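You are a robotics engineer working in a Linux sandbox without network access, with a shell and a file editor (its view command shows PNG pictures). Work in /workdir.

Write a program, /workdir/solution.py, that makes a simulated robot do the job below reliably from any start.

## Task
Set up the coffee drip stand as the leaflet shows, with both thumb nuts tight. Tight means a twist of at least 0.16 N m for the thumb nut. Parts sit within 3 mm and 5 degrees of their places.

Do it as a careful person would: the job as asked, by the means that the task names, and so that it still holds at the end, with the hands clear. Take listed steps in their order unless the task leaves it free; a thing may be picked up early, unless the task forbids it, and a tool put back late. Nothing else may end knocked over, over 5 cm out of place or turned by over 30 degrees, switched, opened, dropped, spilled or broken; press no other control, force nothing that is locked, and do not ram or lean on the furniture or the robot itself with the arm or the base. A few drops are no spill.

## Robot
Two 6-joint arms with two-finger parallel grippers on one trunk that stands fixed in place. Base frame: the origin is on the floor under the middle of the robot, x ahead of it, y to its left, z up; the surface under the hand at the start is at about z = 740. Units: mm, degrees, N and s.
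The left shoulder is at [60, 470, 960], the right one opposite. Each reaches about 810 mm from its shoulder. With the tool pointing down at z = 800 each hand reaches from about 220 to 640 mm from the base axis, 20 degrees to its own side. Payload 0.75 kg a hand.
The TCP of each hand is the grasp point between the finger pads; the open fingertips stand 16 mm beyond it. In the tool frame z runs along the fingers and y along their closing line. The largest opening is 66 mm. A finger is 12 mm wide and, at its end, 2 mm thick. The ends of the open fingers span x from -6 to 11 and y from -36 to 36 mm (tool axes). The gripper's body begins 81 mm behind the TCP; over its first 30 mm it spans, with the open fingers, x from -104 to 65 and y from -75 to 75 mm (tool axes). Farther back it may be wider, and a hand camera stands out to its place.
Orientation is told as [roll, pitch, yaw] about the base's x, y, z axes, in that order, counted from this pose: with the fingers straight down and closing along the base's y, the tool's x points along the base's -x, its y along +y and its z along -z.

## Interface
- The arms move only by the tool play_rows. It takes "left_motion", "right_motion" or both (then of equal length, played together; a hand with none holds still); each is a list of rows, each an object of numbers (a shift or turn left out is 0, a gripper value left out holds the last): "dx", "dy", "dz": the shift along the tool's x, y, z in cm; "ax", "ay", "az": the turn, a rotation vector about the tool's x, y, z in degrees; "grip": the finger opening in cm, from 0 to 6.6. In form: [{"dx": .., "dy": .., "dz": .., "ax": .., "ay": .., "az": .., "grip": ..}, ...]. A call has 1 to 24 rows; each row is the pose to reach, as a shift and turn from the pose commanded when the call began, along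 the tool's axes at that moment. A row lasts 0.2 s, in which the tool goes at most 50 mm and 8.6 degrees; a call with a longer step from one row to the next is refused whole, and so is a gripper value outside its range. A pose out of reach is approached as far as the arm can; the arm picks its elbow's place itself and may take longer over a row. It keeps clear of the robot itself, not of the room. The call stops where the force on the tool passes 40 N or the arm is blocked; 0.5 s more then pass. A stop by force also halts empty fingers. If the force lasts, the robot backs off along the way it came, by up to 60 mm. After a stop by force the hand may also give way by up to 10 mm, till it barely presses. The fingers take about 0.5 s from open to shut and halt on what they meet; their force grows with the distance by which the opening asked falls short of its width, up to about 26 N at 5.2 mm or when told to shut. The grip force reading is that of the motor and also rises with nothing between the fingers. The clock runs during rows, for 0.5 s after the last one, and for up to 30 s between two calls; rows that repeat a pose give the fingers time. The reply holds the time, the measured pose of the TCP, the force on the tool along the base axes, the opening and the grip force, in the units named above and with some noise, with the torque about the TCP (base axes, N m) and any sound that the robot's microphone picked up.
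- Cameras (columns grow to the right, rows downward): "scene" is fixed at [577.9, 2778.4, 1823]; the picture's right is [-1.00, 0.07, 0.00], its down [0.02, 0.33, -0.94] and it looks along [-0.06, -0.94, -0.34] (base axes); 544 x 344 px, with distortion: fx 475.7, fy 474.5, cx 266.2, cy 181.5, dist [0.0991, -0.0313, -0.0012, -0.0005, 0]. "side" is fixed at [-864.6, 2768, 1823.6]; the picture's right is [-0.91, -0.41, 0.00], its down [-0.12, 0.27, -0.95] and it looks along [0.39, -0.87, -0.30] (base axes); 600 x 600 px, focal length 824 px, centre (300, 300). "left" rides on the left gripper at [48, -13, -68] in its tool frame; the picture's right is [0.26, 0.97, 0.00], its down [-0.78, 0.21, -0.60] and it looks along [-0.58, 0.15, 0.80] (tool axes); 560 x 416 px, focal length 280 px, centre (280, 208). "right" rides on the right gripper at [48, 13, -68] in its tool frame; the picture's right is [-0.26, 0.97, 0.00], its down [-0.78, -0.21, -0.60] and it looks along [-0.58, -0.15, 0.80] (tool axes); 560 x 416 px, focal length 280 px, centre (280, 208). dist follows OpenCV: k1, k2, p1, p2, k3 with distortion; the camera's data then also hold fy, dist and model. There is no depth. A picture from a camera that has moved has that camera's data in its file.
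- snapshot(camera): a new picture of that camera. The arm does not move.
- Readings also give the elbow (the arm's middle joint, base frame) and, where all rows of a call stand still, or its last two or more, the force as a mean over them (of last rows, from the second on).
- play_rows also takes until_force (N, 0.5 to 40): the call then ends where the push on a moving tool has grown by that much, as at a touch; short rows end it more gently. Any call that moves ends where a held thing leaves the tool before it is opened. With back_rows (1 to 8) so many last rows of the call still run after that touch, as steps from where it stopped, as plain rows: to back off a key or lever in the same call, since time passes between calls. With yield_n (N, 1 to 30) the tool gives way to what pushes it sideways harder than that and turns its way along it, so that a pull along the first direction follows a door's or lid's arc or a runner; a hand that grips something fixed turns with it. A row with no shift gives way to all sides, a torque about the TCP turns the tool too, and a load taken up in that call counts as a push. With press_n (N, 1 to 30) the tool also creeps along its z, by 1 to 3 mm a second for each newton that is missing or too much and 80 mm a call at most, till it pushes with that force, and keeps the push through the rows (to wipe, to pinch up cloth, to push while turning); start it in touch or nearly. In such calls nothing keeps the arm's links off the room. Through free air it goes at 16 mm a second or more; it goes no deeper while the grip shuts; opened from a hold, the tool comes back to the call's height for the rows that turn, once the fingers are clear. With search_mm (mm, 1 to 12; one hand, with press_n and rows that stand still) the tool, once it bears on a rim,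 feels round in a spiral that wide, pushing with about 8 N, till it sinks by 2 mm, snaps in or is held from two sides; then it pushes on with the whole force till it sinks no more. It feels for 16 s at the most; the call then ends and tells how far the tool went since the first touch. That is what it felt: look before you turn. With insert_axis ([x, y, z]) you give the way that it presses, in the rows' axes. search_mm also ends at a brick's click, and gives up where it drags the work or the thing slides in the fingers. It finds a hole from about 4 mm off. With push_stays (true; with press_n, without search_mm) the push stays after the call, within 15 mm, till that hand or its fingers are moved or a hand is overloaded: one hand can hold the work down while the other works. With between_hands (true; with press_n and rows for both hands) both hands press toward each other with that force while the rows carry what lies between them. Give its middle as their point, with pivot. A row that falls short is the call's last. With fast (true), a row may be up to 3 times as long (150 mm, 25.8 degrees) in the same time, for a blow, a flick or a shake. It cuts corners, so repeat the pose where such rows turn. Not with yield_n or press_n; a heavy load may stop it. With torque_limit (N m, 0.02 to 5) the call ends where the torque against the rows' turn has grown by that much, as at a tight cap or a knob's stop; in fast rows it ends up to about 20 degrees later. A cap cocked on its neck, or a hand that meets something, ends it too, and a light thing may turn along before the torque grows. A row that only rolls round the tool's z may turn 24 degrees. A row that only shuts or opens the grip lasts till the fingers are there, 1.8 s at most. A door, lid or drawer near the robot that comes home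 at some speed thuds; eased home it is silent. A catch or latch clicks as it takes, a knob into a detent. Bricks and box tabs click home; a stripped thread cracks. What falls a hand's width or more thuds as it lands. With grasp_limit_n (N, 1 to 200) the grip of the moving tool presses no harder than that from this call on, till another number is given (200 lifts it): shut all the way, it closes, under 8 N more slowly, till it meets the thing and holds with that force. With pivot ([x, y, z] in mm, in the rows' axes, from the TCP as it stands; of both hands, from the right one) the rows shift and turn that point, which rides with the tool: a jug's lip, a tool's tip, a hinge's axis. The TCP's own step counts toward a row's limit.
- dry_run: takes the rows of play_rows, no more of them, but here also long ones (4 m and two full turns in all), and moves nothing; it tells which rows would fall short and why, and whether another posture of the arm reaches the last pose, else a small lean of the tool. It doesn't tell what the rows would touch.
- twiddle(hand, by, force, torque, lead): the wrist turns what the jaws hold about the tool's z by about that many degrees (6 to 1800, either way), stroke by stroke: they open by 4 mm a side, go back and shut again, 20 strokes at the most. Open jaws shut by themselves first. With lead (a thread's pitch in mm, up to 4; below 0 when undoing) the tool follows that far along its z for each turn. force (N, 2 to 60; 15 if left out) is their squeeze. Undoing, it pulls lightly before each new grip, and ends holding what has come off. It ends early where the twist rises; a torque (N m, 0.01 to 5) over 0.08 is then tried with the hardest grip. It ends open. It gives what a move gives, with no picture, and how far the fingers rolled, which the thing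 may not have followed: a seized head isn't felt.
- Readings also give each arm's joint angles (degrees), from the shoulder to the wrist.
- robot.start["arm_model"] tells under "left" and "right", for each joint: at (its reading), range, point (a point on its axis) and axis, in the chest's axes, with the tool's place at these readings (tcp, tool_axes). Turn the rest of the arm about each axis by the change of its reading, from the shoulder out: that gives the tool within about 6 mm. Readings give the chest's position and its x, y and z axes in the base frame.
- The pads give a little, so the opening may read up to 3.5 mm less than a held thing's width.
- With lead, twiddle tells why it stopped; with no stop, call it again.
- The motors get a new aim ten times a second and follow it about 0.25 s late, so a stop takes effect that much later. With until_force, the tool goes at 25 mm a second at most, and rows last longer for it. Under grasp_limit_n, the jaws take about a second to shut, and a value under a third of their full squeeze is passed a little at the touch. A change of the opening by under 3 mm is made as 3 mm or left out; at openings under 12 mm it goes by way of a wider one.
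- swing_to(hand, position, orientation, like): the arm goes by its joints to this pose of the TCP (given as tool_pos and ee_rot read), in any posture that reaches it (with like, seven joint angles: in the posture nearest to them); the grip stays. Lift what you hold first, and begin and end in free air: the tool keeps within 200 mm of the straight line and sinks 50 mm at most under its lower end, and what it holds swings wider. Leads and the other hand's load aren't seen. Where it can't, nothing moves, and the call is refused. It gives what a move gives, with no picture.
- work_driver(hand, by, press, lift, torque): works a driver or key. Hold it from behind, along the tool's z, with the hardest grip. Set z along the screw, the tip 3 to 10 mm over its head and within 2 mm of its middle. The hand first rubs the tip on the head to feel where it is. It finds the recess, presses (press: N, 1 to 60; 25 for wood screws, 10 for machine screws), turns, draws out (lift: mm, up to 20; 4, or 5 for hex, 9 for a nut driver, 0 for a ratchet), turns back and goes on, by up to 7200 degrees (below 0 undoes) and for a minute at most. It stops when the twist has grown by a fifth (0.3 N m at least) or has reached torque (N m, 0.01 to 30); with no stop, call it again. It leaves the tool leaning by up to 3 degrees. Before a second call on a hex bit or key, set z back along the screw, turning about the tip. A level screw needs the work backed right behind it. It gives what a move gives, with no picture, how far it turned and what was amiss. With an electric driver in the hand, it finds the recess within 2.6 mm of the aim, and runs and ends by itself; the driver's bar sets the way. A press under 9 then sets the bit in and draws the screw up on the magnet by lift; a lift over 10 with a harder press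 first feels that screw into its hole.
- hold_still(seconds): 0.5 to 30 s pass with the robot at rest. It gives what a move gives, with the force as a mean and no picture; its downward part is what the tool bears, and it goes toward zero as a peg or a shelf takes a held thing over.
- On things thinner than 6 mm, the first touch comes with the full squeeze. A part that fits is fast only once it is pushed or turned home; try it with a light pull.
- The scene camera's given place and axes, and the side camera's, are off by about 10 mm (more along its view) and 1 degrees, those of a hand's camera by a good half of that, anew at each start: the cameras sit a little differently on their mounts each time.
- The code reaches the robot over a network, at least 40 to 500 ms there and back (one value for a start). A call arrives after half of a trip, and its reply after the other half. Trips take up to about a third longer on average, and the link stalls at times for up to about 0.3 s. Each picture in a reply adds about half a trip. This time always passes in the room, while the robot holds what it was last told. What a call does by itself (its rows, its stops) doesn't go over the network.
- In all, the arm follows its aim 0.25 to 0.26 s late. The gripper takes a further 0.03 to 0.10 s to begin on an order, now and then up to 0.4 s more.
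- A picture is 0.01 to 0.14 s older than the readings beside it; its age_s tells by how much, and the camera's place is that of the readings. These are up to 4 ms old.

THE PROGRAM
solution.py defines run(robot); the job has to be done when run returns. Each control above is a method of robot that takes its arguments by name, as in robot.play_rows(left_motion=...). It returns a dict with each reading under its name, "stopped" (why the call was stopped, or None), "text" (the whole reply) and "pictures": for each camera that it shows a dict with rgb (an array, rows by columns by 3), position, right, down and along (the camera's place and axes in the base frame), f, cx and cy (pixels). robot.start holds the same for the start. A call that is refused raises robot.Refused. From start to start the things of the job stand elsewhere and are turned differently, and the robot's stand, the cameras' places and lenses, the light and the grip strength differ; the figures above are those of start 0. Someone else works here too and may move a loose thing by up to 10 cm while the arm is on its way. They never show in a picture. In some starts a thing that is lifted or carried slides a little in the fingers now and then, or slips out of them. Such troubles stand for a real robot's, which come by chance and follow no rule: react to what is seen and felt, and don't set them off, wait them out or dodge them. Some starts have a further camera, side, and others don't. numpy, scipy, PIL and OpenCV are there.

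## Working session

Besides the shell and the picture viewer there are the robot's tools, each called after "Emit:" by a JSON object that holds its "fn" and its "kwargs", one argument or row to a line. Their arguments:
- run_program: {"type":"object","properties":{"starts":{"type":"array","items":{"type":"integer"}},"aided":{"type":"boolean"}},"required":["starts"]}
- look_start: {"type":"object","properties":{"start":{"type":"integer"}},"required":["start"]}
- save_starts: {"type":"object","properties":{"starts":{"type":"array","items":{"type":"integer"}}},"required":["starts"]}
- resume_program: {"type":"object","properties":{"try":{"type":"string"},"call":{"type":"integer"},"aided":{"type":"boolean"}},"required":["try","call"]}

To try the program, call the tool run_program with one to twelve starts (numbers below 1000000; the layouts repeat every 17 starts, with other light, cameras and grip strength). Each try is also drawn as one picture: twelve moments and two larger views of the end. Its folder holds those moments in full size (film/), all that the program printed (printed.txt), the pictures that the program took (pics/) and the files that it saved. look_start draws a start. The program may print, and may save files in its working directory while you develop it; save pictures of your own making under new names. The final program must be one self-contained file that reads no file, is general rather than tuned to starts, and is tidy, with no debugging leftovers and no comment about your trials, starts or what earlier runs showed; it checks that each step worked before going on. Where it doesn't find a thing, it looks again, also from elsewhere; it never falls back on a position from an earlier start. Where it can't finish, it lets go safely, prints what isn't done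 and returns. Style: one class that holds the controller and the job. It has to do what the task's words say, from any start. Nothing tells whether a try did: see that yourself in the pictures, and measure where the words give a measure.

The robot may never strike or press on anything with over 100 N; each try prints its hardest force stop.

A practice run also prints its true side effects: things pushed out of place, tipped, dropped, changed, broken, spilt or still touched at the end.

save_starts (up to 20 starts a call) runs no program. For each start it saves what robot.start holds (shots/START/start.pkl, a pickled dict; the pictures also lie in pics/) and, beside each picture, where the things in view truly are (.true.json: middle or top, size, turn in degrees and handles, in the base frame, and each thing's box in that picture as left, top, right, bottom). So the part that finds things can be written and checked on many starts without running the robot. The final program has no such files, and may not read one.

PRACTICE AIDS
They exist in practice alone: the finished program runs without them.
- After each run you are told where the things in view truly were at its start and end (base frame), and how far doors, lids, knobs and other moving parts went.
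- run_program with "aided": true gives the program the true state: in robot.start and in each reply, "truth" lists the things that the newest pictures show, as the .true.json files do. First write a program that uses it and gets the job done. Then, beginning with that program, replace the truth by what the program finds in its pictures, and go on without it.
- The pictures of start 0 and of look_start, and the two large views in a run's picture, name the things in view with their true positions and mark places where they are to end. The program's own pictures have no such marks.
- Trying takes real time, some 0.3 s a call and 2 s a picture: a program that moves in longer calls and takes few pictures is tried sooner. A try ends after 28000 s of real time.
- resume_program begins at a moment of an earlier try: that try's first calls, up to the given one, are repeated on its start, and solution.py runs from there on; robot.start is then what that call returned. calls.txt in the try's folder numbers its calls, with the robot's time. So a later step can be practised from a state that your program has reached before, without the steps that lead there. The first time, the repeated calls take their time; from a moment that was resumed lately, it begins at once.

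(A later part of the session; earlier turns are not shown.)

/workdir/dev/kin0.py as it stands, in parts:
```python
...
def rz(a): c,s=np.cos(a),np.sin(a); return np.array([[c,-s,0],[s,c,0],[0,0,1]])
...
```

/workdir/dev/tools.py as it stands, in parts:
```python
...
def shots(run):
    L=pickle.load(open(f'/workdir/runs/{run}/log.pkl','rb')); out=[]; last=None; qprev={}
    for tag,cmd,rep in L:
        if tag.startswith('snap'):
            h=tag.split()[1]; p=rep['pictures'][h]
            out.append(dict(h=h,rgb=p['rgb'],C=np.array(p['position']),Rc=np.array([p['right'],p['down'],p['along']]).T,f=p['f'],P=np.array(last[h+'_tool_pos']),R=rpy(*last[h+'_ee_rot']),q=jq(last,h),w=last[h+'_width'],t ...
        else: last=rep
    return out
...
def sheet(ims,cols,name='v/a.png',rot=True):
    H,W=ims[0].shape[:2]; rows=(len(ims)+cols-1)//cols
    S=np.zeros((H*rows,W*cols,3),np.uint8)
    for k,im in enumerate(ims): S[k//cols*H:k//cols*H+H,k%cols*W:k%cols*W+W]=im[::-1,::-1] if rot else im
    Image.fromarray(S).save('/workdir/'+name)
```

Emit:
{"fn": "run_program", "kwargs": {
  "starts": [7],
  "aided": true
}}

```text
start 7: the program ran to its end; ended at 232 s after 172 calls; force stops 0; side effects: none; picture: runs/005_start7/film.png
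truly, at the start (base frame, mm): drip pan middle [634.0, 381.0, 757.0], turned 124.0 degrees; drip grid middle [588.0, -325.0, 766.0], turned -90.0 degrees; stand bridge middle [368.0, -35.0, 762.0], turned -90.0 degrees; coffee brush middle [370.0, -410.0, 787.0], turned -90.0 degrees; coffee beaker middle [549.0, 174.0, 785.0], turned -100.0 degrees; filter cup middle [418.0, -242.0, 777.0], turned -135.0 degrees; press disc middle [335.0, -250.0, 767.0], turned 79.0 degrees; filter lid middle [390.0, -325.0, 761.0], turned -90.0 degrees; stand post middle [430.0, 365.0, 825.0], turned -90.0 degrees; coffee beaker middle [450.0, 289.0, 785.0], turned -176.0 degrees; filter cup middle [483.0, -348.0, 777.0], turned -102.0 degrees; press disc middle [379.0, -472.0, 766.0], turned -124.0 degrees; filter lid middle [340.0, 409.0, 758.0], turned -147.0 degrees; stand post middle [495.0, 365.0, 825.0], turned -90.0 degrees; thumb nut middle [321.0, 188.0, 755.0], turned 50.0 degrees; thumb nut middle [363.0, 315.0, 755.0], turned -71.0 degrees
truly, at the end (base frame, mm): drip pan middle [634.0, 381.0, 757.0], turned 124.0 degrees; drip grid middle [588.0, -325.0, 766.0], turned -90.0 degrees; stand bridge middle [368.0, -35.0, 762.0], turned -90.0 degrees; coffee brush middle [370.0, -410.0, 787.0], turned -90.0 degrees; coffee beaker middle [549.0, 174.0, 785.0], turned -100.0 degrees; filter cup middle [485.0, -242.0, 777.0], turned -148.0 degrees; press disc middle [335.0, -250.0, 767.0], turned 79.0 degrees; filter lid middle [390.0, -325.0, 761.0], turned -90.0 degrees; stand post middle [430.0, 365.0, 825.0], turned -90.0 degrees; coffee beaker middle [450.0, 289.0, 785.0], turned -176.0 degrees; filter cup middle [483.0, -348.0, 777.0], turned -102.0 degrees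; press disc middle [379.0, -472.0, 766.0], turned -124.0 degrees; filter lid middle [340.0, 409.0, 758.0], turned -147.0 degrees; stand post middle [495.0, 365.0, 825.0], turned -90.0 degrees; thumb nut middle [321.0, 188.0, 755.0], turned 50.0 degrees; thumb nut middle [363.0, 315.0, 755.0], turned -71.0 degrees
```

```bash
cd /workdir; cat > /tmp/m.py <<'E'
for f in('exlib','kin0','tools'): exec(open(f'dev/{f}.py').read())
S=shots('005_start7'); print(len(S),[s['h'][0] for s in S])
ims=[s['rgb'][:280,100:460] for s in S if s['h']=='right']
sheet(ims,6)
sheet([s['rgb'][:280,100:460] for s in S if s['h']=='left'],6,'v/b.png')
E
python3 /tmp/m.py
```

```text
42 ['r', 'r', 'r', 'r', 'r', 'r', 'r', 'r', 'r', 'r', 'r', 'r', 'r', 'r', 'r', 'r', 'r', 'r', 'r', 'r', 'r', 'r', 'r', 'r', 'l', 'l', 'l', 'l', 'l', 'l', 'l', 'l', 'l', 'l', 'l', 'l', 'l', 'l', 'l', 'l', 'l', 'l']
```

View /workdir/v/a.png

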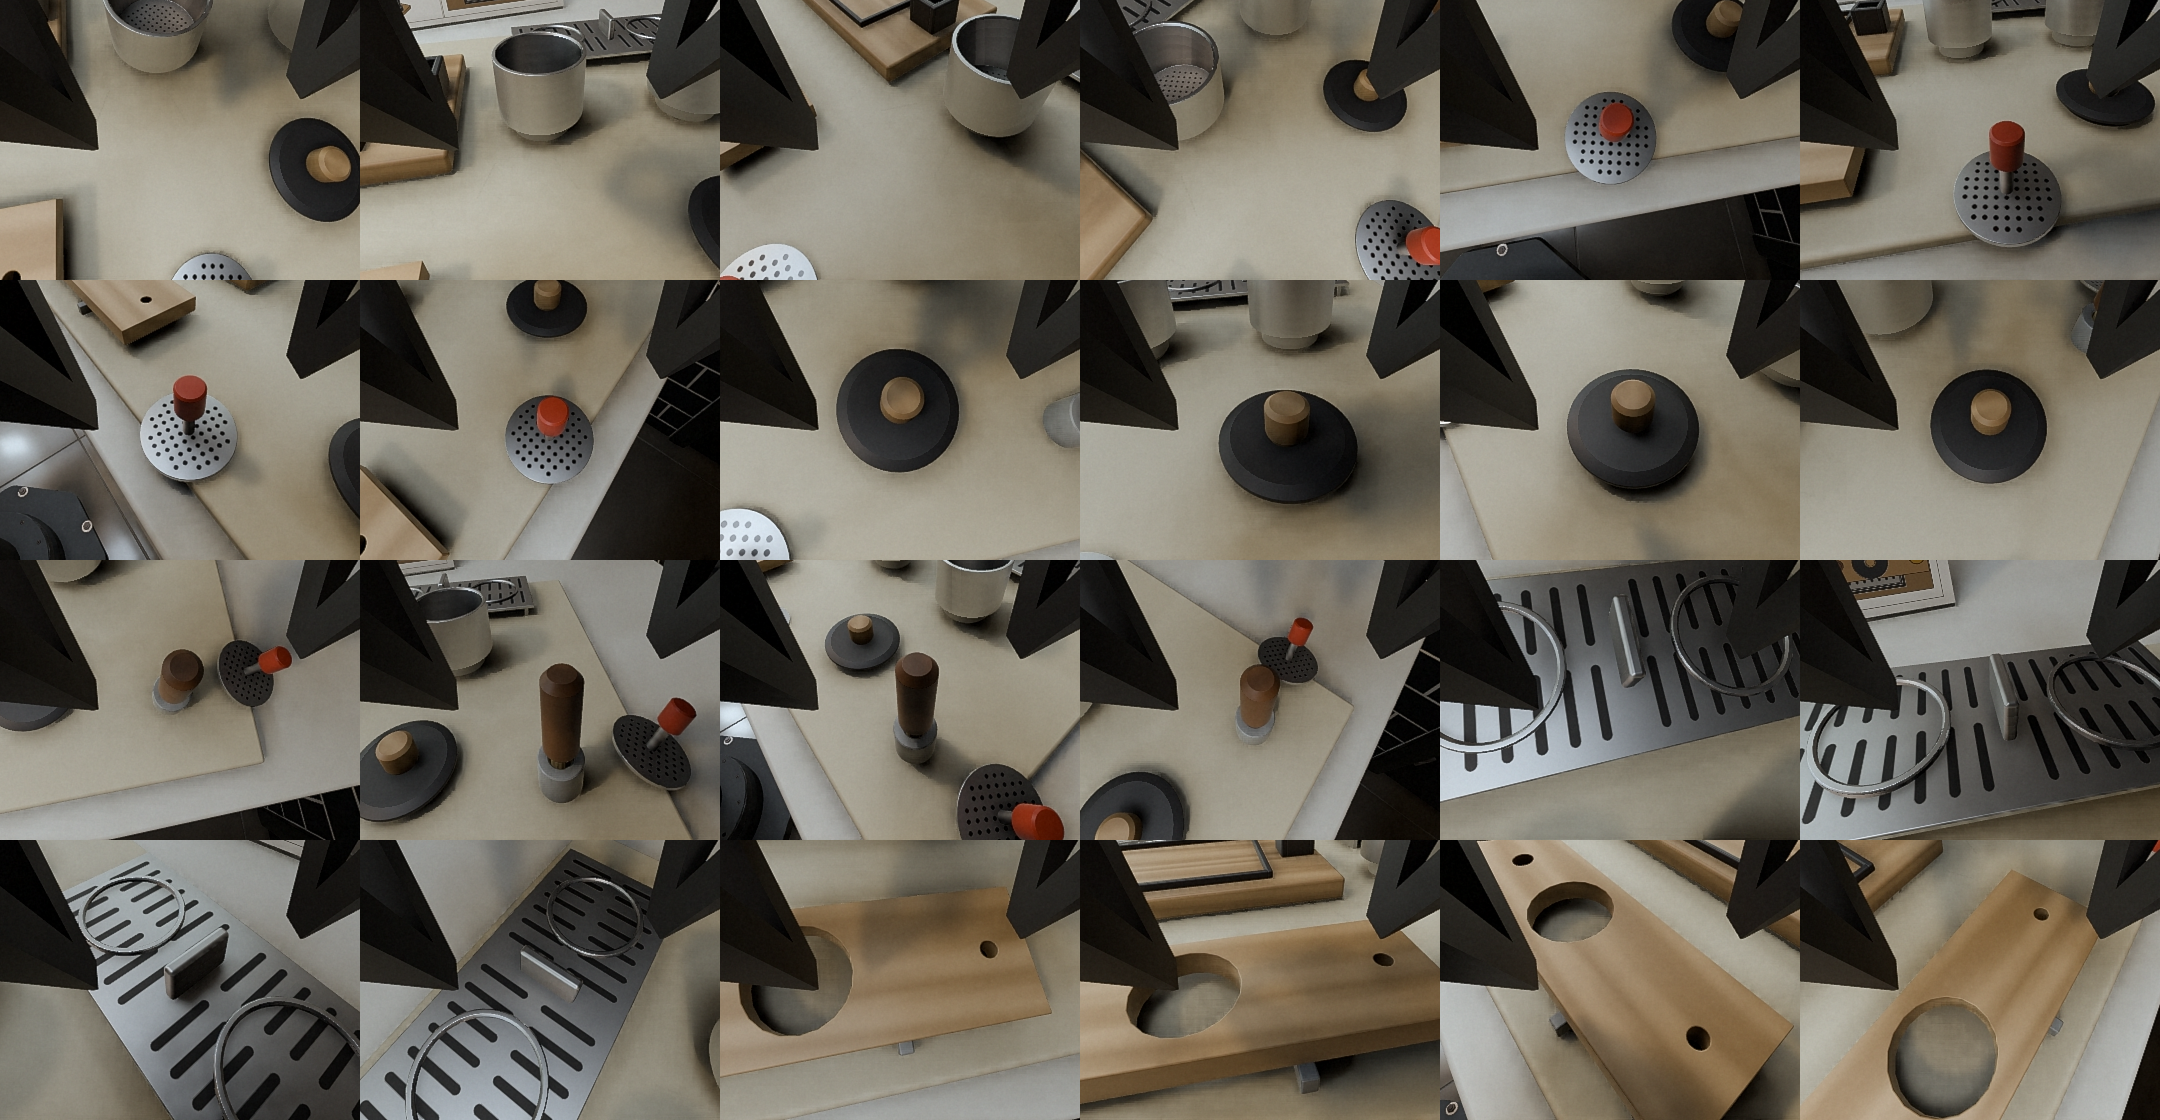

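View /workdir/v/b.png

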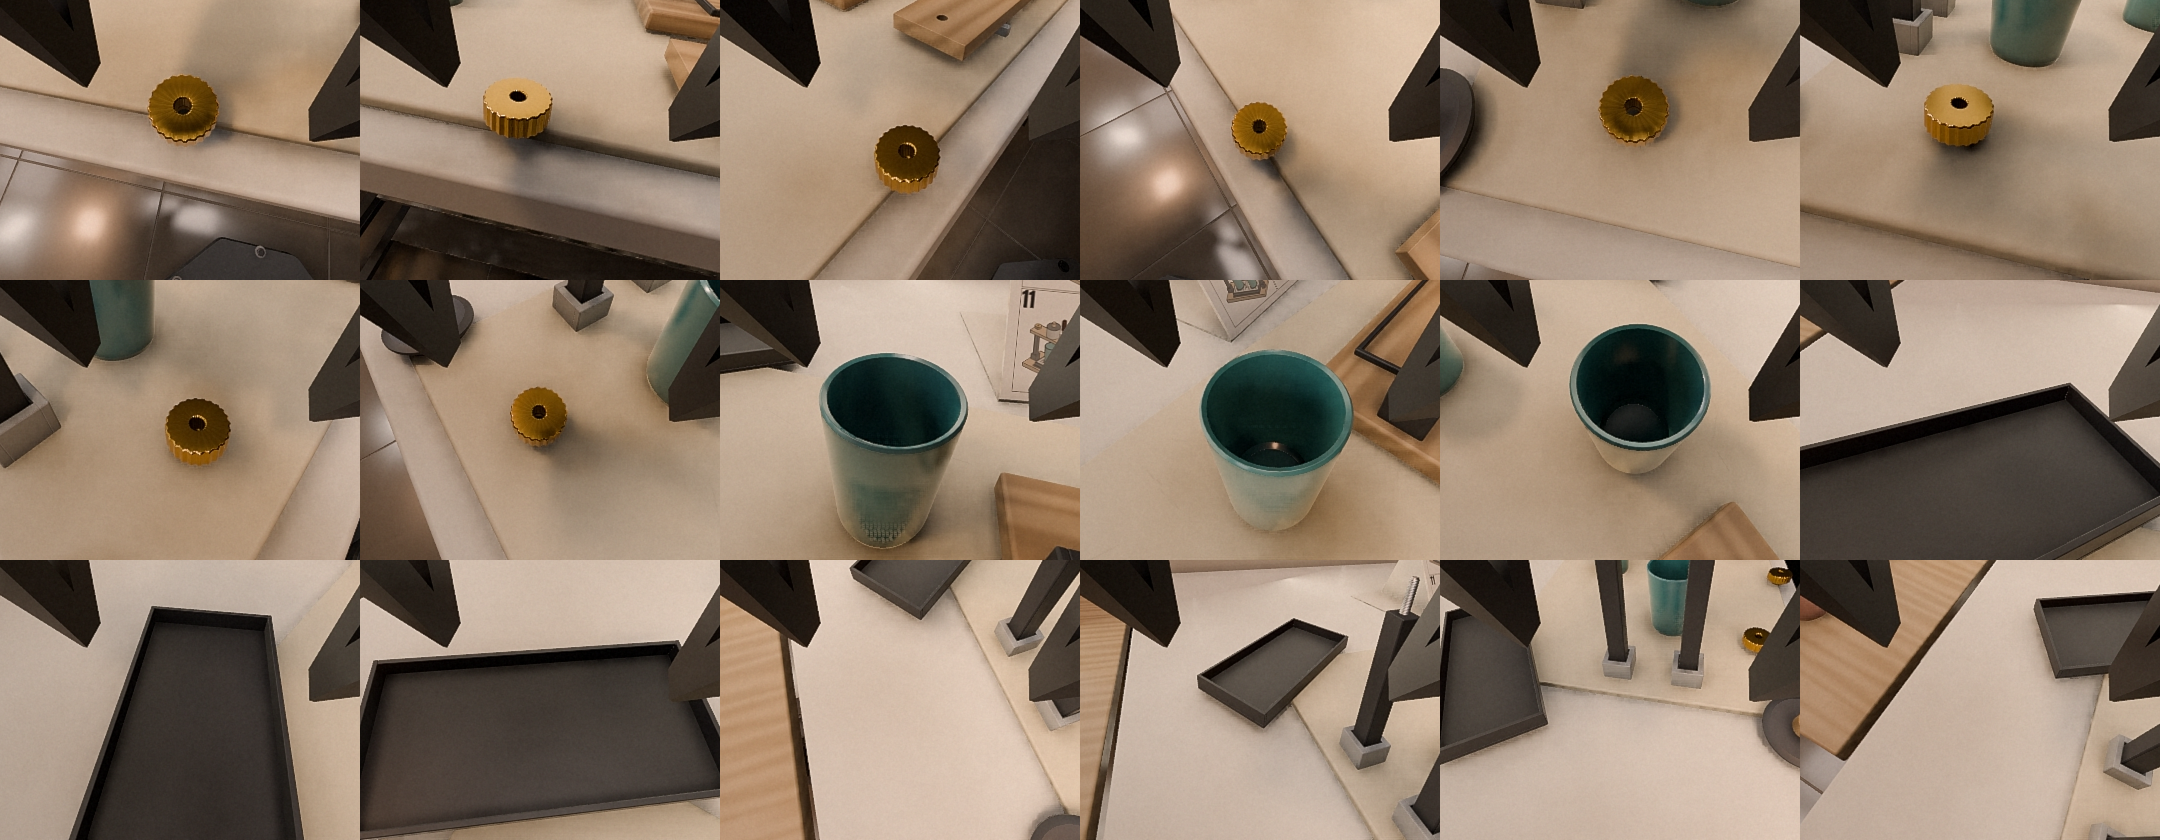

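```bash
cd /workdir; cat > /tmp/m.py <<'E'
for f in('exlib','kin0','tools'): exec(open(f'dev/{f}.py').read())
S=shots('004_start3')
R=[s for s in S if s['h']=='right']
g=lambda im:(255*(im/255.)**.55).astype(np.uint8)
op=np.mean([s['rgb'] for s in R if s['w']>60],0)
ims=[g(op)]+[g(s['rgb']) for s in R if s['w']<60][1::1]
ims=[cv2.resize(im,None,fx=1.5,fy=1.5,interpolation=cv2.INTER_CUBIC) for im in (ims[0],ims[1],ims[2],ims[4])]
for im in ims:
    for x in range(0,560,50): cv2.putText(im,str(x),(int(x*1.5),12),0,.4,(255,0,0)); im[:18,int(x*1.5)]=255,0,0
    for y in range(50,416,50): cv2.putText(im,str(y),(0,int(y*1.5)),0,.4,(255,0,0)); im[int(y*1.5),:18]=255,0,0
sheet(ims,2,rot=False)
E
python3 /tmp/m.py
```

```text
(no output)
```

View /workdir/v/a.png

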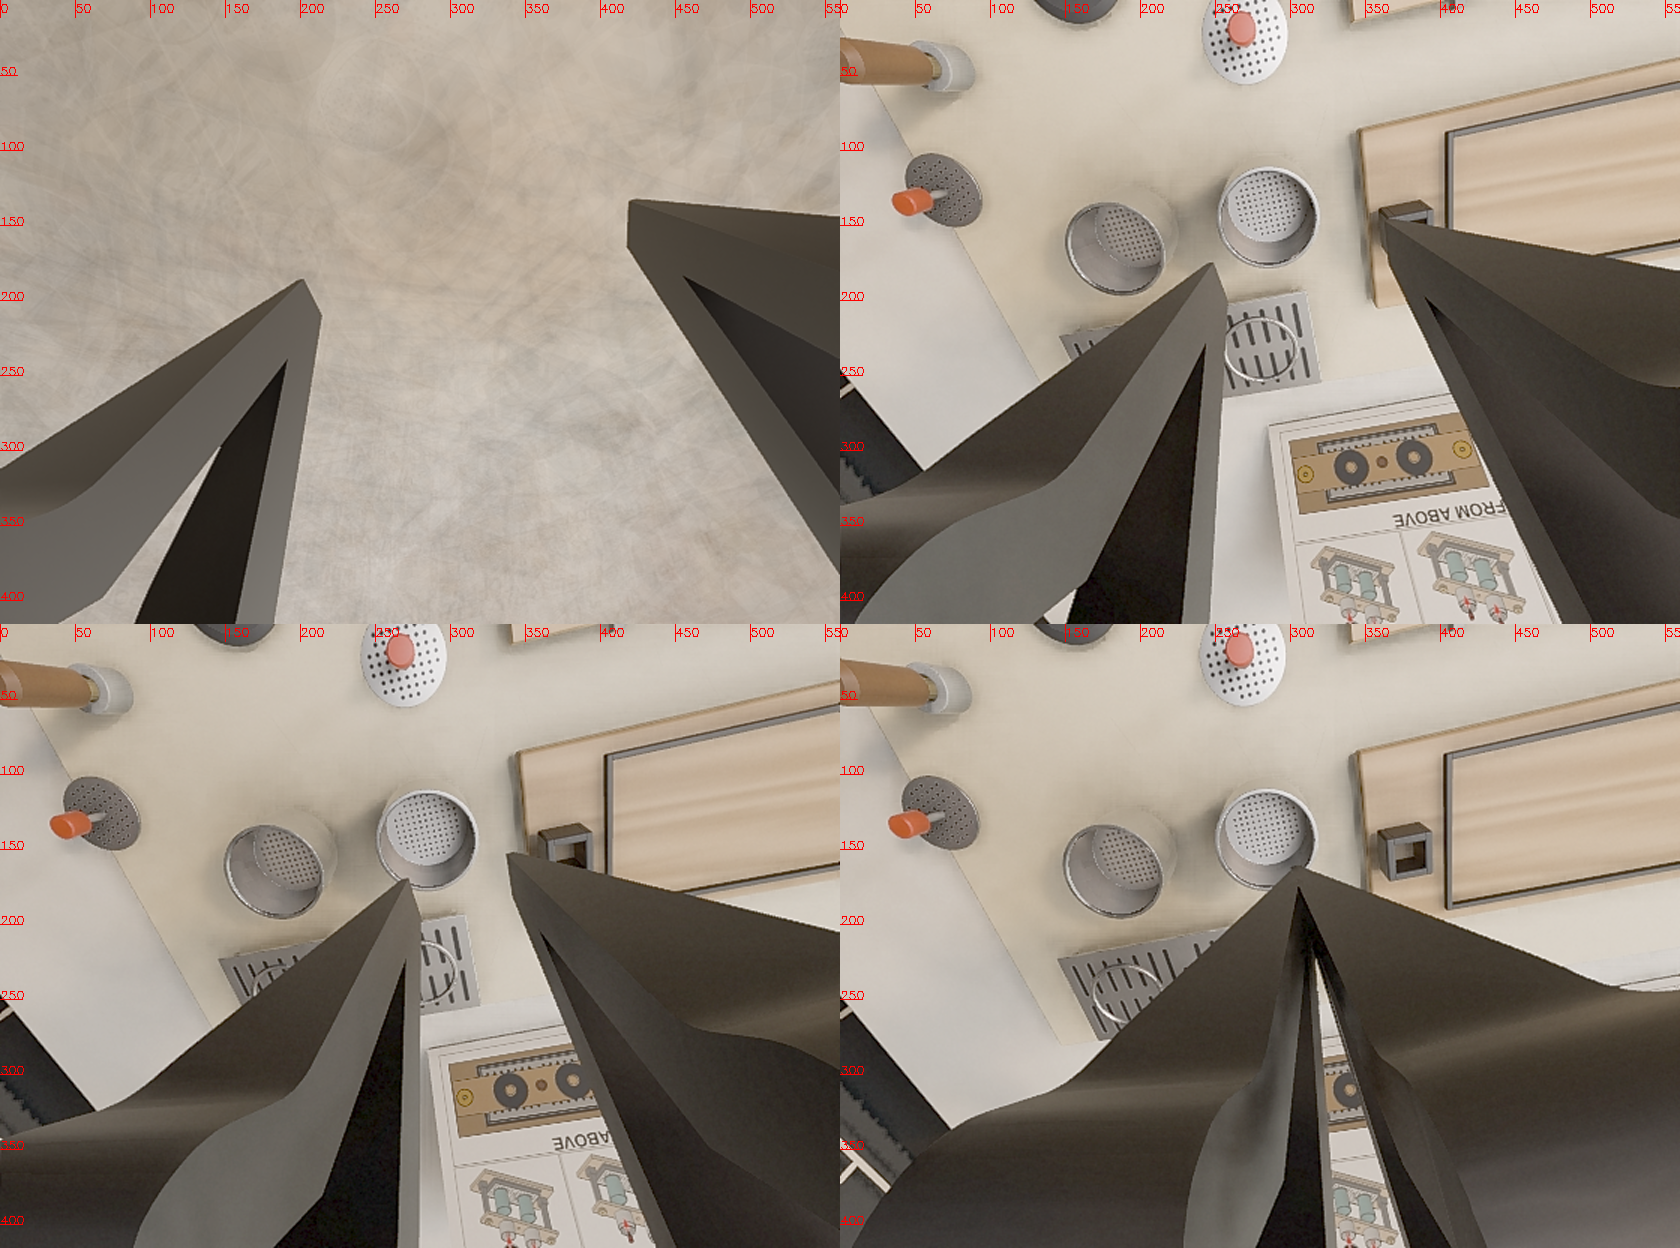

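```bash
cd /workdir; cat > dev/vis0.py <<'E'
def pose(p=(0,0,0),R=None):
    T=np.eye(4); T[:3,3]=p
    if R is not None: T[:3,:3]=R
    return T
def inv(T):
    return pose(-T[:3,:3].T@T[:3,3],T[:3,:3].T)
def rotvec(v): return cv2.Rodrigues(np.asarray(v,float))[0]
def rotlog(R): return Rot.from_matrix(R).as_rotvec()
def nudge(T,v): return pose(T[:3,3]+v[:3],rotvec(v[3:])@T[:3,:3])
def delta(A,B): return np.r_[A[:3,3]-B[:3,3],rotlog(A[:3,:3]@B[:3,:3].T)]
def carry(T,X): return X@T[:3,:3].T+T[:3,3]
def unit(v): return v/(np.linalg.norm(v,axis=-1,keepdims=True)+1e-12)
GROUND,WOOD,BLACK,STEEL,TEAL,DEEP,BRASS,RED,GREY,BROWN,SHADE,SLOT,SHINY=range(13)
COL=np.array([[.96,.93,.86],[.88,.66,.46],[.2,.2,.2],[.55,.55,.55],[.35,.55,.52],[.05,.22,.22],[.7,.46,.08],[.7,.17,.1],[.58,.58,.58],[.38,.2,.11],[.42,.3,.18],[.15,.15,.15],[.75,.73,.68]])
class Shape:
    def __init__(s,blocks=(),lathes=(),holes=(),counts=None):
        s.blocks=np.array(blocks,float).reshape(-1,7); s.holes=holes
        s.cones=np.array([(x,y,*a[:2],*b) for x,y,pr in lathes for a,b in zip(pr,pr[1:])],float).reshape(-1,7)
        P,D=[],[]; s.counts=[]; it=iter(counts or [])
        def num(n): n=next(it,int(n)); s.counts.append(n); return n
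        for b in s.blocks:
            for k in range(3):
                i,j=(k+1)%3,(k+2)%3; L=b[2*k+1]-b[2*k]; n=num(L/3.)
                if n==0: continue
                for u in b[2*i:2*i+2]:
                    for v in b[2*j:2*j+2]:
                        X=np.empty((n,3)); X[:,k]=b[2*k]+L*(np.arange(n)+.5)/n; X[:,i]=u; X[:,j]=v
                        P.append(X); D.append(np.tile(np.eye(3)[k],(n,1)))
        for x,y,pr in lathes:
            for r,z,*_ in pr:
                if r<=0: continue
                n=num(max(16,2*np.pi*r/2.5)); a=2*np.pi*np.arange(n)/n
                P.append(np.c_[x+r*np.cos(a),y+r*np.sin(a),np.full(n,z)]); D.append(np.c_[-np.sin(a),np.cos(a),np.zeros(n)])
        s.P,s.D=np.concatenate(P),np.concatenate(D)
        s.sil=[num(abs(c[5]-c[3])/2.) for c in s.cones]
        s.mid=(s.P.min(0)+s.P.max(0))/2; s.radius=np.linalg.norm(s.P-s.mid,axis=1).max()+1
    def outline(s,eye):
        P,D=[s.P],[s.D]
        for (x,y,r0,z0,r1,z1,_),n in zip(s.cones,s.sil):
            if n==0: continue
            ex,ey=eye[0]-x,eye[1]-y
            c=(r0+(r1-r0)*(eye[2]-z0)/(z1-z0))/(np.hypot(ex,ey)+1e-9)
            f=(np.arange(n)+.5)[:,None]/n
            for a in np.arctan2(ey,ex)+np.array([-1,1])*np.arccos(np.clip(c,-1,1)):
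                A=np.array([x+r0*np.cos(a),y+r0*np.sin(a),z0]); B=np.array([x+r1*np.cos(a),y+r1*np.sin(a),z1])
                P.append(A+(B-A)*f); D.append(np.tile(unit(B-A),(n,1)))
        return np.concatenate(P),np.concatenate(D)
    def cast(s,o,d):
        ts,ms=[],[]
        with np.errstate(all='ignore'):
            if len(s.blocks):
                near,far=-np.inf,np.inf
                for k in range(3):
                    w=1/d[:,k,None]; a=(s.blocks[:,2*k]-o[k])*w; b=(s.blocks[:,2*k+1]-o[k])*w
                    near=np.maximum(near,np.minimum(a,b)); far=np.minimum(far,np.maximum(a,b))
                ok=(near<far)&(near>0)
                for x,y,r in s.holes: ok&=np.hypot(o[0]+near*d[:,:1]-x,o[1]+near*d[:,1:2]-y)>r
                ts.append(np.where(ok,near,np.inf)); ms.append(s.blocks[:,6])
            if len(s.cones):
                x,y,r0,z0,r1,z1,m=s.cones.T; flat=z0==z1
                ox,oy=o[0]-x,o[1]-y; dx,dy,dz=d[:,:1],d[:,1:2],d[:,2:]
                k=(r1-r0)/np.where(flat,1,z1-z0); r=r0+k*(o[2]-z0)
                A=dx*dx+dy*dy-(k*dz)**2; B=ox*dx+oy*dy-r*k*dz; root=np.sqrt(B*B-A*(ox*ox+oy*oy-r*r))
                for sign in(-1,1):
                    t=np.where(flat,(z0-o[2])/dz,(sign*root-B)/A); z=o[2]+t*dz; rho=np.hypot(ox+t*dx,oy+t*dy)
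                    ok=np.where(flat,(rho-r0)*(rho-r1)<=0,(z-z0)*(z-z1)<=0)&(t>0)
                    ts.append(np.where(ok,t,np.inf)); ms.append(m)
        t=np.concatenate(ts,1); i=t.argmin(1)
        return t[np.arange(len(t)),i],np.concatenate(ms)[i].astype(int)
def trace(bodies,eye,rays):
    t=np.full(len(rays),np.inf); m=np.zeros(len(rays),int); who=np.full(len(rays),-1)
    for k,(sh,T) in enumerate(bodies):
        c=carry(T,sh.mid)-eye; al=rays@c
        i=np.flatnonzero(c@c-al*al<sh.radius**2)
        if not len(i): continue
        tt,mm=sh.cast(carry(inv(T),eye),rays[i]@T[:3,:3]); b=tt<t[i]; i=i[b]
        t[i],m[i],who[i]=tt[b],mm[b],k
    return t,m,who
F=279.8; CEN=np.array([279.5,207.5])
def project(C,X):
    c=(X-C[:3,3])@C[:3,:3]
    return F*c[...,:2]/np.maximum(c[...,2:],1)+CEN,c[...,2]
def rays_of(C,u): return unit(np.c_[(u-CEN)/F,np.ones(len(u))])@C[:3,:3].T
def sample(im,u):
    u=u.astype(np.float32)
    return cv2.remap(im,u[...,0],u[...,1],cv2.INTER_LINEAR,borderMode=cv2.BORDER_REPLICATE)
def visible(C,free,bodies,k,gap=1.0):
    sh,T=bodies[k]; eye=C[:3,3]
    P,D=sh.outline(carry(inv(T),eye)); X=carry(T,P); u,z=project(C,X)
    i=np.flatnonzero((z>15)&(u[:,0]>4)&(u[:,0]<555)&(u[:,1]>4)&(u[:,1]<411))
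    i=i[free[u[i,1].astype(int),u[i,0].astype(int)]]
    X,u=X[i],u[i]; tg=project(C,X+D[i]@T[:3,:3].T)[0]-u; n=unit(tg)[:,::-1]*[1,-1]
    dist=np.linalg.norm(X-eye,axis=1)
    t,m,who=trace(bodies,eye,rays_of(C,np.r_[u-gap*n,u+gap*n])); t,m,who=(a.reshape(2,-1) for a in(t,m,who))
    t0,_,_=trace(bodies,eye,unit(X-eye)*1.0)
    ok=(m[0]!=m[1])&(who==k).any(0)&(t0>dist-1.5)
    return i[ok],P[i[ok]],n[ok],m[:,ok].T,np.minimum(1,np.linalg.norm(tg[ok],axis=1)*.8)
def match(im,u,n,m,reach):
    s=np.arange(-np.ceil(reach)-2,np.ceil(reach)+2.1,.5)
    pr=sample(im,u[:,None]+n[:,None]*s[:,None]); g=(pr[:,3:]-pr[:,:-3])/1.5; s=s[:-3]+.75
    d=COL[m[:,1]]-COL[m[:,0]]; r=np.einsum('nsc,nc->ns',g,unit(d))
    loose=((m==STEEL)|(m==SHINY)).any(1)&(np.linalg.norm(d,axis=1)<.62)&~(m==SLOT).any(1)
    r[loose]=np.abs(r[loose])
    a,b,c=r[:,:-2],r[:,1:-1],r[:,2:]; s=s[1:-1]
    sc=np.where((b>=a)&(b>c)&(b>.02),np.minimum(b,.25)*np.exp(-.5*(s/reach*1.3)**2),0); j=sc.argmax(1); i=np.arange(len(j))
    a,b,c=a[i,j],b[i,j],c[i,j]
    off=s[j]+.25*(a-c)/np.minimum(a-2*b+c,-1e-6)
    return off,np.where(sc[i,j]>0,np.clip(b/.12,0,1),0)
def prepare(rgb):
    im=cv2.GaussianBlur(rgb.astype(np.float32),(0,0),.6)
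    px=im[::4,::4].reshape(-1,3); L=px.sum(1); br=px[L>np.percentile(L,75)]
    return im/np.median(br,0).astype(np.float32)*np.float32(COL[GROUND])
E
cat > dev/shapes0.py <<'E'
DIM=dict(bx=60,by=150,bz=14,fx=49,fy=102,ft=3,fz=4,sy=126,so=12.5,si=8.5,sz=22,
 rx=29,ry=148,rh=21,rhy=45,rs=3.6,rsy=126,rm=6,
 px=45,py=98,pt=2,pz=18,
 gx=41,gy=94,gz=14,gr=26,gry=45,grt=2,grz=3,gtx=14,gty=2,gtz=36,
 kr0=23,kr1=29,kt=2.5,kz=75,
 cr=28,ct=2,cs=20,csz=12,cz=58,cb=14,
 dr=24,dz=2.5,dk=6,dkz=23,ds=2.5,dtop=38,
 lr=29,lz0=6,lz1=8,lr2=24,lz2=11,lk=8,lp=24,ltop=26,
 nr=13.6,nz=5,nc=7,nh=3,ntop=15,
 pw=8,ph=130,pr=3,ptop=154,ho=12.5,hz=18,
 br=9,bz0=32,btop=78,bs=5,bh=10,bhz=22)
def box(x,y,z0,z1,m,cx=0,cy=0): return (cx-x,cx+x,cy-y,cy+y,z0,z1,m)
def walls(x,y,t,z0,z1,m,cx=0,cy=0):
    return [(cx-x,cx-x+t,cy-y,cy+y,z0,z1,m),(cx+x-t,cx+x,cy-y,cy+y,z0,z1,m),(cx-x+t,cx+x-t,cy-y,cy-y+t,z0,z1,m),(cx-x+t,cx+x-t,cy+y-t,cy+y,z0,z1,m)]
def spec(name,D):
    d=type('d',(),D)
    if name=='base': return dict(blocks=[box(d.bx,d.by,0,d.bz,WOOD)]+walls(d.fx,d.fy,d.ft,d.bz,d.bz+d.fz,BLACK)+sum((walls(d.so,d.so,d.so-d.si,d.bz,d.bz+d.sz,BLACK,0,s*d.sy) for s in(-1,1)),[]))
    if name=='bridge':
        H=[(0,0,d.rm)]+[(0,s*y,r) for s in(-1,1) for y,r in((d.rhy,d.rh),(d.rsy,d.rs))]
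        return dict(blocks=[box(d.rx,d.ry,0,12,WOOD)],holes=H,lathes=[(x,y,[(r,0),(r,12,SHADE if r>10 else SLOT)]) for x,y,r in H])
    if name=='pan': return dict(blocks=[box(d.px-d.pt,d.py-d.pt,0,2,BLACK)]+walls(d.px,d.py,d.pt,0,d.pz,BLACK))
    if name=='grid': return dict(blocks=[box(d.gx,d.gy,d.gz-2,d.gz,STEEL),box(d.gtx,d.gty,d.gz,d.gtz,GREY)],lathes=[(0,s*d.gry,[(d.gr,d.gz),(d.gr,d.gz+d.grz,SHINY),(d.gr-d.grt,d.gz+d.grz,SHINY),(d.gr-d.grt,d.gz,SHINY)]) for s in(-1,1)])
    if name=='beaker': return dict(lathes=[(0,0,[(0,0),(d.kr0,0,TEAL),(d.kr1,d.kz,TEAL),(d.kr1-d.kt,d.kz,TEAL),(d.kr0-d.kt,4,DEEP),(0,4,DEEP)])])
    if name=='cup': return dict(lathes=[(0,0,[(0,0),(d.cs,0,SHINY),(d.cs,d.csz,SHINY),(d.cr,d.csz,SHINY),(d.cr,d.cz,SHINY),(d.cr-d.ct,d.cz,SHINY),(d.cr-d.ct,d.cb,STEEL),(0,d.cb,STEEL)])])
    if name=='disc': return dict(lathes=[(0,0,[(0,0),(d.dr,0,STEEL),(d.dr,d.dz,STEEL),(d.ds,d.dz,STEEL),(d.ds,d.dkz,STEEL),(d.dk,d.dkz,RED),(d.dk,d.dtop,RED),(0,d.dtop,RED)])])
    if name=='lid': return dict(lathes=[(0,0,[(0,0),(d.lp,0,BLACK),(d.lp,d.lz0,BLACK),(d.lr,d.lz0,BLACK),(d.lr,d.lz1,BLACK),(d.lr2,d.lz2,BLACK),(d.lk,d.lz2,BLACK),(d.lk,d.ltop-2,WOOD),(d.lk-2,d.ltop,WOOD),(0,d.ltop,WOOD)])])
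    if name=='nut': return dict(lathes=[(0,0,[(d.nh,0),(d.nc,0,BRASS),(d.nc,d.nz,BRASS),(d.nr,d.nz,BRASS),(d.nr,d.ntop,BRASS),(d.nh,d.ntop,BRASS),(d.nh,0,SLOT)])])
    if name=='post': return dict(blocks=[box(d.pw,d.pw,0,d.ph,BLACK)]+walls(d.ho,d.ho,d.ho-9,0,d.hz,GREY),lathes=[(0,0,[(d.pr,d.ph),(d.pr,d.ptop,STEEL),(0,d.ptop,STEEL)])])
    if name=='brush': return dict(lathes=[(0,0,[(d.bh,0),(d.bh,d.bhz,GREY),(d.bs,d.bhz,GREY),(d.bs,d.bz0,BRASS),(d.br,d.bz0,BROWN),(d.br,d.btop-3,BROWN),(d.br-3,d.btop,BROWN),(0,d.btop,BROWN)])])
KIND={'drip pan':'pan','drip grid':'grid','stand bridge':'bridge','coffee brush':'brush','coffee beaker':'beaker','filter cup':'cup','press disc':'disc','filter lid':'lid','stand post':'post','thumb nut':'nut'}
E
cat > dev/ba.py <<'E'
for f in('exlib','kin0','tools','vis0','shapes0'): exec(open(f'/workdir/dev/{f}.py').read())
import scipy.sparse as sp
def load(run,skip=()):
    S=[s for s in shots(run) if s['w']>60]
    for h in('left','right'):
        mx=np.percentile([cv2.blur(s['rgb'],(3,3)).max(2) for s in S if s['h']==h],85,axis=0)
        m=(mx<.55*np.median(mx[:120])).astype(np.uint8); m[:110]=0
        free=cv2.dilate(cv2.morphologyEx(m,cv2.MORPH_CLOSE,np.ones((41,41),np.uint8)),np.ones((9,9),np.uint8))==0
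        for s in S:
            if s['h']==h: s['free']=free
    for s in S: s['im']=prepare(s['rgb']); s['T0']=pose(s['C'],Rot.from_matrix(s['Rc']).as_matrix()); s['T']=s['T0'].copy()
    tr=S[-1]['truth']; B=[]
    P=[t for t in tr if t['name']=='stand post']; bx=min(t['centre'][0] for t in P)+50; by=P[0]['centre'][1]-400
    B.append(dict(kind='base',T=pose([bx+30,by,748]),sig=[20,20,.1,.001,.001,.001]))
    for t in tr:
        if t['name'] not in KIND or t['tilt']: continue
        k=KIND[t['name']]
        B.append(dict(kind=k,T=pose([*t['centre'][:2],756 if k=='bridge' else 748],rz(np.radians(t['yaw']+90))),sig=[.3,.3,.05,.0005,.0005,.006]))
    for b in B: b['T0']=b['T'].copy()
    return S,B
def coarse(s,bodies,rng=28):
    # search the camera turn that best lines the edges up
    best=None
    U,N,M=[],[],[]
    for k in range(len(bodies)):
        i,P,n,m,w=visible(s['T'],s['free'],bodies,k); U.append(carry(bodies[k][1],P)); N.append(n); M.append(m)
    X,N,M=map(np.concatenate,(U,N,M))
    if len(X)<30: return
    j=np.random.default_rng(0).permutation(len(X))[:400]; X,N,M=X[j],N[j],M[j]
    im=cv2.GaussianBlur(s['im'],(0,0),1.5); d=unit(COL[M[:,1]]-COL[M[:,0]])
    for ro in(-.04,-.02,0,.02,.04):
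      for dz in(-8,0,8):
        C=nudge(s['T'],np.r_[s['T'][:3,2]*dz,s['T'][:3,2]*ro]); u=project(C,X)[0]
        g=np.stack(np.meshgrid(np.arange(-rng,rng+1,2.),np.arange(-rng,rng+1,2.)),-1).reshape(-1,2)
        uu=u[:,None]+g[None]; r=np.einsum('nsc,nc->ns',sample(im,uu+N[:,None])-sample(im,uu-N[:,None]),d)
        sc=np.clip(r,-.1,.15).sum(0); a=sc.argmax()
        if best is None or sc[a]>best[0]: best=(sc[a],C,g[a])
    _,C,g=best; s['T']=nudge(C,np.r_[0,0,0,C[:3,:3]@[g[1]/F*.85,-g[0]/F*.8,0]])
def adjust(sets,dims,reach,D,csig=(8,.05)):
    base={k:Shape(**spec(k,D)) for k in set(b['kind'] for S,B in sets for b in B)}
    pert={}
    for di,dn in enumerate(dims):
        for k in base:
            if str(spec(k,{**D,dn:D[dn]+.05}))!=str(spec(k,D)): pert.setdefault(k,[]).append((di,Shape(**spec(k,{**D,dn:D[dn]+.05}),counts=base[k].counts)))
    n=len(dims)
    for S,B in sets:
        for x in S+B: x['ix']=n; n+=6
    rows=[]
    for S,B in sets:
        bodies=[(base[b['kind']],b['T']) for b in B]
        for s in S:
            C=s['T']; s['pts']=[]; s['H']=np.zeros((6,6))
            for k,b in enumerate(B):
                i,P,nn,m,w=visible(C,s['free'],bodies,k)
                if len(i)<5: continue
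                X=carry(b['T'],P); u,z=project(C,X); off,q=match(s['im'],u,nn,m,reach)
                g=np.c_[nn*F,-((u-CEN)*nn).sum(1)]/z[:,None]@C[:3,:3].T
                J=[-g,-np.cross(X-C[:3,3],g),g,np.cross(X-b['T'][:3,3],g)]; ix=list(range(s['ix'],s['ix']+6))+list(range(b['ix'],b['ix']+6))
                eye=carry(inv(b['T']),C[:3,3])
                for di,sh in pert.get(b['kind'],[]):
                    J.append((((sh.outline(eye)[0][i]-P)/.05)@b['T'][:3,:3].T*g).sum(1)[:,None]); ix.append(di)
                rows.append((ix,np.hstack(J),off,w*q,s,b)); s['pts'].append((u,nn,off,q))
    x=np.zeros(n)
    for it in range(4):
        H=np.zeros((n,n)); r=np.zeros(n); sc=max(.5,reach/(2+it))
        for ix,J,off,w,s,b in rows:
            e=off-J@x[ix]; ww=w/(1+(e/sc)**2)**2/1.0
            H[np.ix_(ix,ix)]+=J.T@(J*ww[:,None]); r[ix]+=J.T@(ww*off)
        for S,B in sets:
            for o in S+B:
                sig=np.array(o.get('sig',[csig[0]]*3+[csig[1]]*3)); i=np.arange(o['ix'],o['ix']+6)
                if 'free' in o: o['H']=H[np.ix_(i,i)].copy()
                H[i,i]+=1/sig**2; r[i]-=delta(o['T'],o['T0'])/sig**2
        i=np.arange(len(dims)); H[i,i]+=1/1.**2
        x=np.linalg.solve(H,r)
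    for S,B in sets:
        for o in S+B: o['T']=nudge(o['T'],x[o['ix']:o['ix']+6])
    for di,dn in enumerate(dims): D[dn]+=x[di]
    e=np.concatenate([(off-J@x[ix])[w>.3] for ix,J,off,w,s,b in rows])
    print('reach',reach,'n',len(e),'mad',np.median(abs(e)).round(3),'in1',(abs(e)<1).mean().round(3))
    return np.sqrt(np.diag(np.linalg.inv(H)))[:len(dims)]
def draw(s,k=2,crop=None):
    im=cv2.resize((255*(s['rgb']/255.)**.75).astype(np.uint8),None,fx=k,fy=k,interpolation=cv2.INTER_CUBIC)
    for u,nn,off,q in s['pts']:
        for a,o,w in zip(u,off,q):
            cv2.circle(im,tuple(int(v) for v in((a+.5)*k-.5)*8),8*1 if k>2 else 5,(0,255,0) if w>0 and abs(o)<1 else (255,0,255),-1,cv2.LINE_AA,3)
    return im
E
cat > /tmp/m.py <<'E'
exec(open('dev/ba.py').read())
S,B=load('004_start3'); D=dict(DIM)
t=time.time()
bodies=[(Shape(**spec(b['kind'],D)),b['T']) for b in B]
for s in S: coarse(s,bodies)
print(time.time()-t)
dims='bx by bz fx fy ft fz sy so sz rh rhy rsy'.split()
for reach in(8,6,5,4,3,2): adjust([(S,B)],dims,reach,D)
print({k:round(float(D[k]),2) for k in dims}, B[0]['T'][:3,3],time.time()-t)
sheet([draw(S[i]) for i in(1,3,10,30)],2)
pickle.dump((S,B,D),open('/tmp/s3.pkl','wb'))
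E
python3 /tmp/m.py
```

```text
18.527875900268555
reach 8 n 69875 mad 0.645 in1 0.621
reach 6 n 69544 mad 0.462 in1 0.704
reach 5 n 68606 mad 0.42 in1 0.736
reach 4 n 67675 mad 0.377 in1 0.766
reach 3 n 66446 mad 0.347 in1 0.792
reach 2 n 64780 mad 0.316 in1 0.815
{'bx': 58.85, 'by': 149.65, 'bz': 18.61, 'fx': 49.96, 'fy': 102.92, 'ft': 3.76, 'fz': 4.22, 'sy': 130.33, 'so': 13.05, 'sz': 22.36, 'rh': 20.49, 'rhy': 52.09, 'rsy': 130.21} [460.13  14.58 748.33] 31.476728200912476
```

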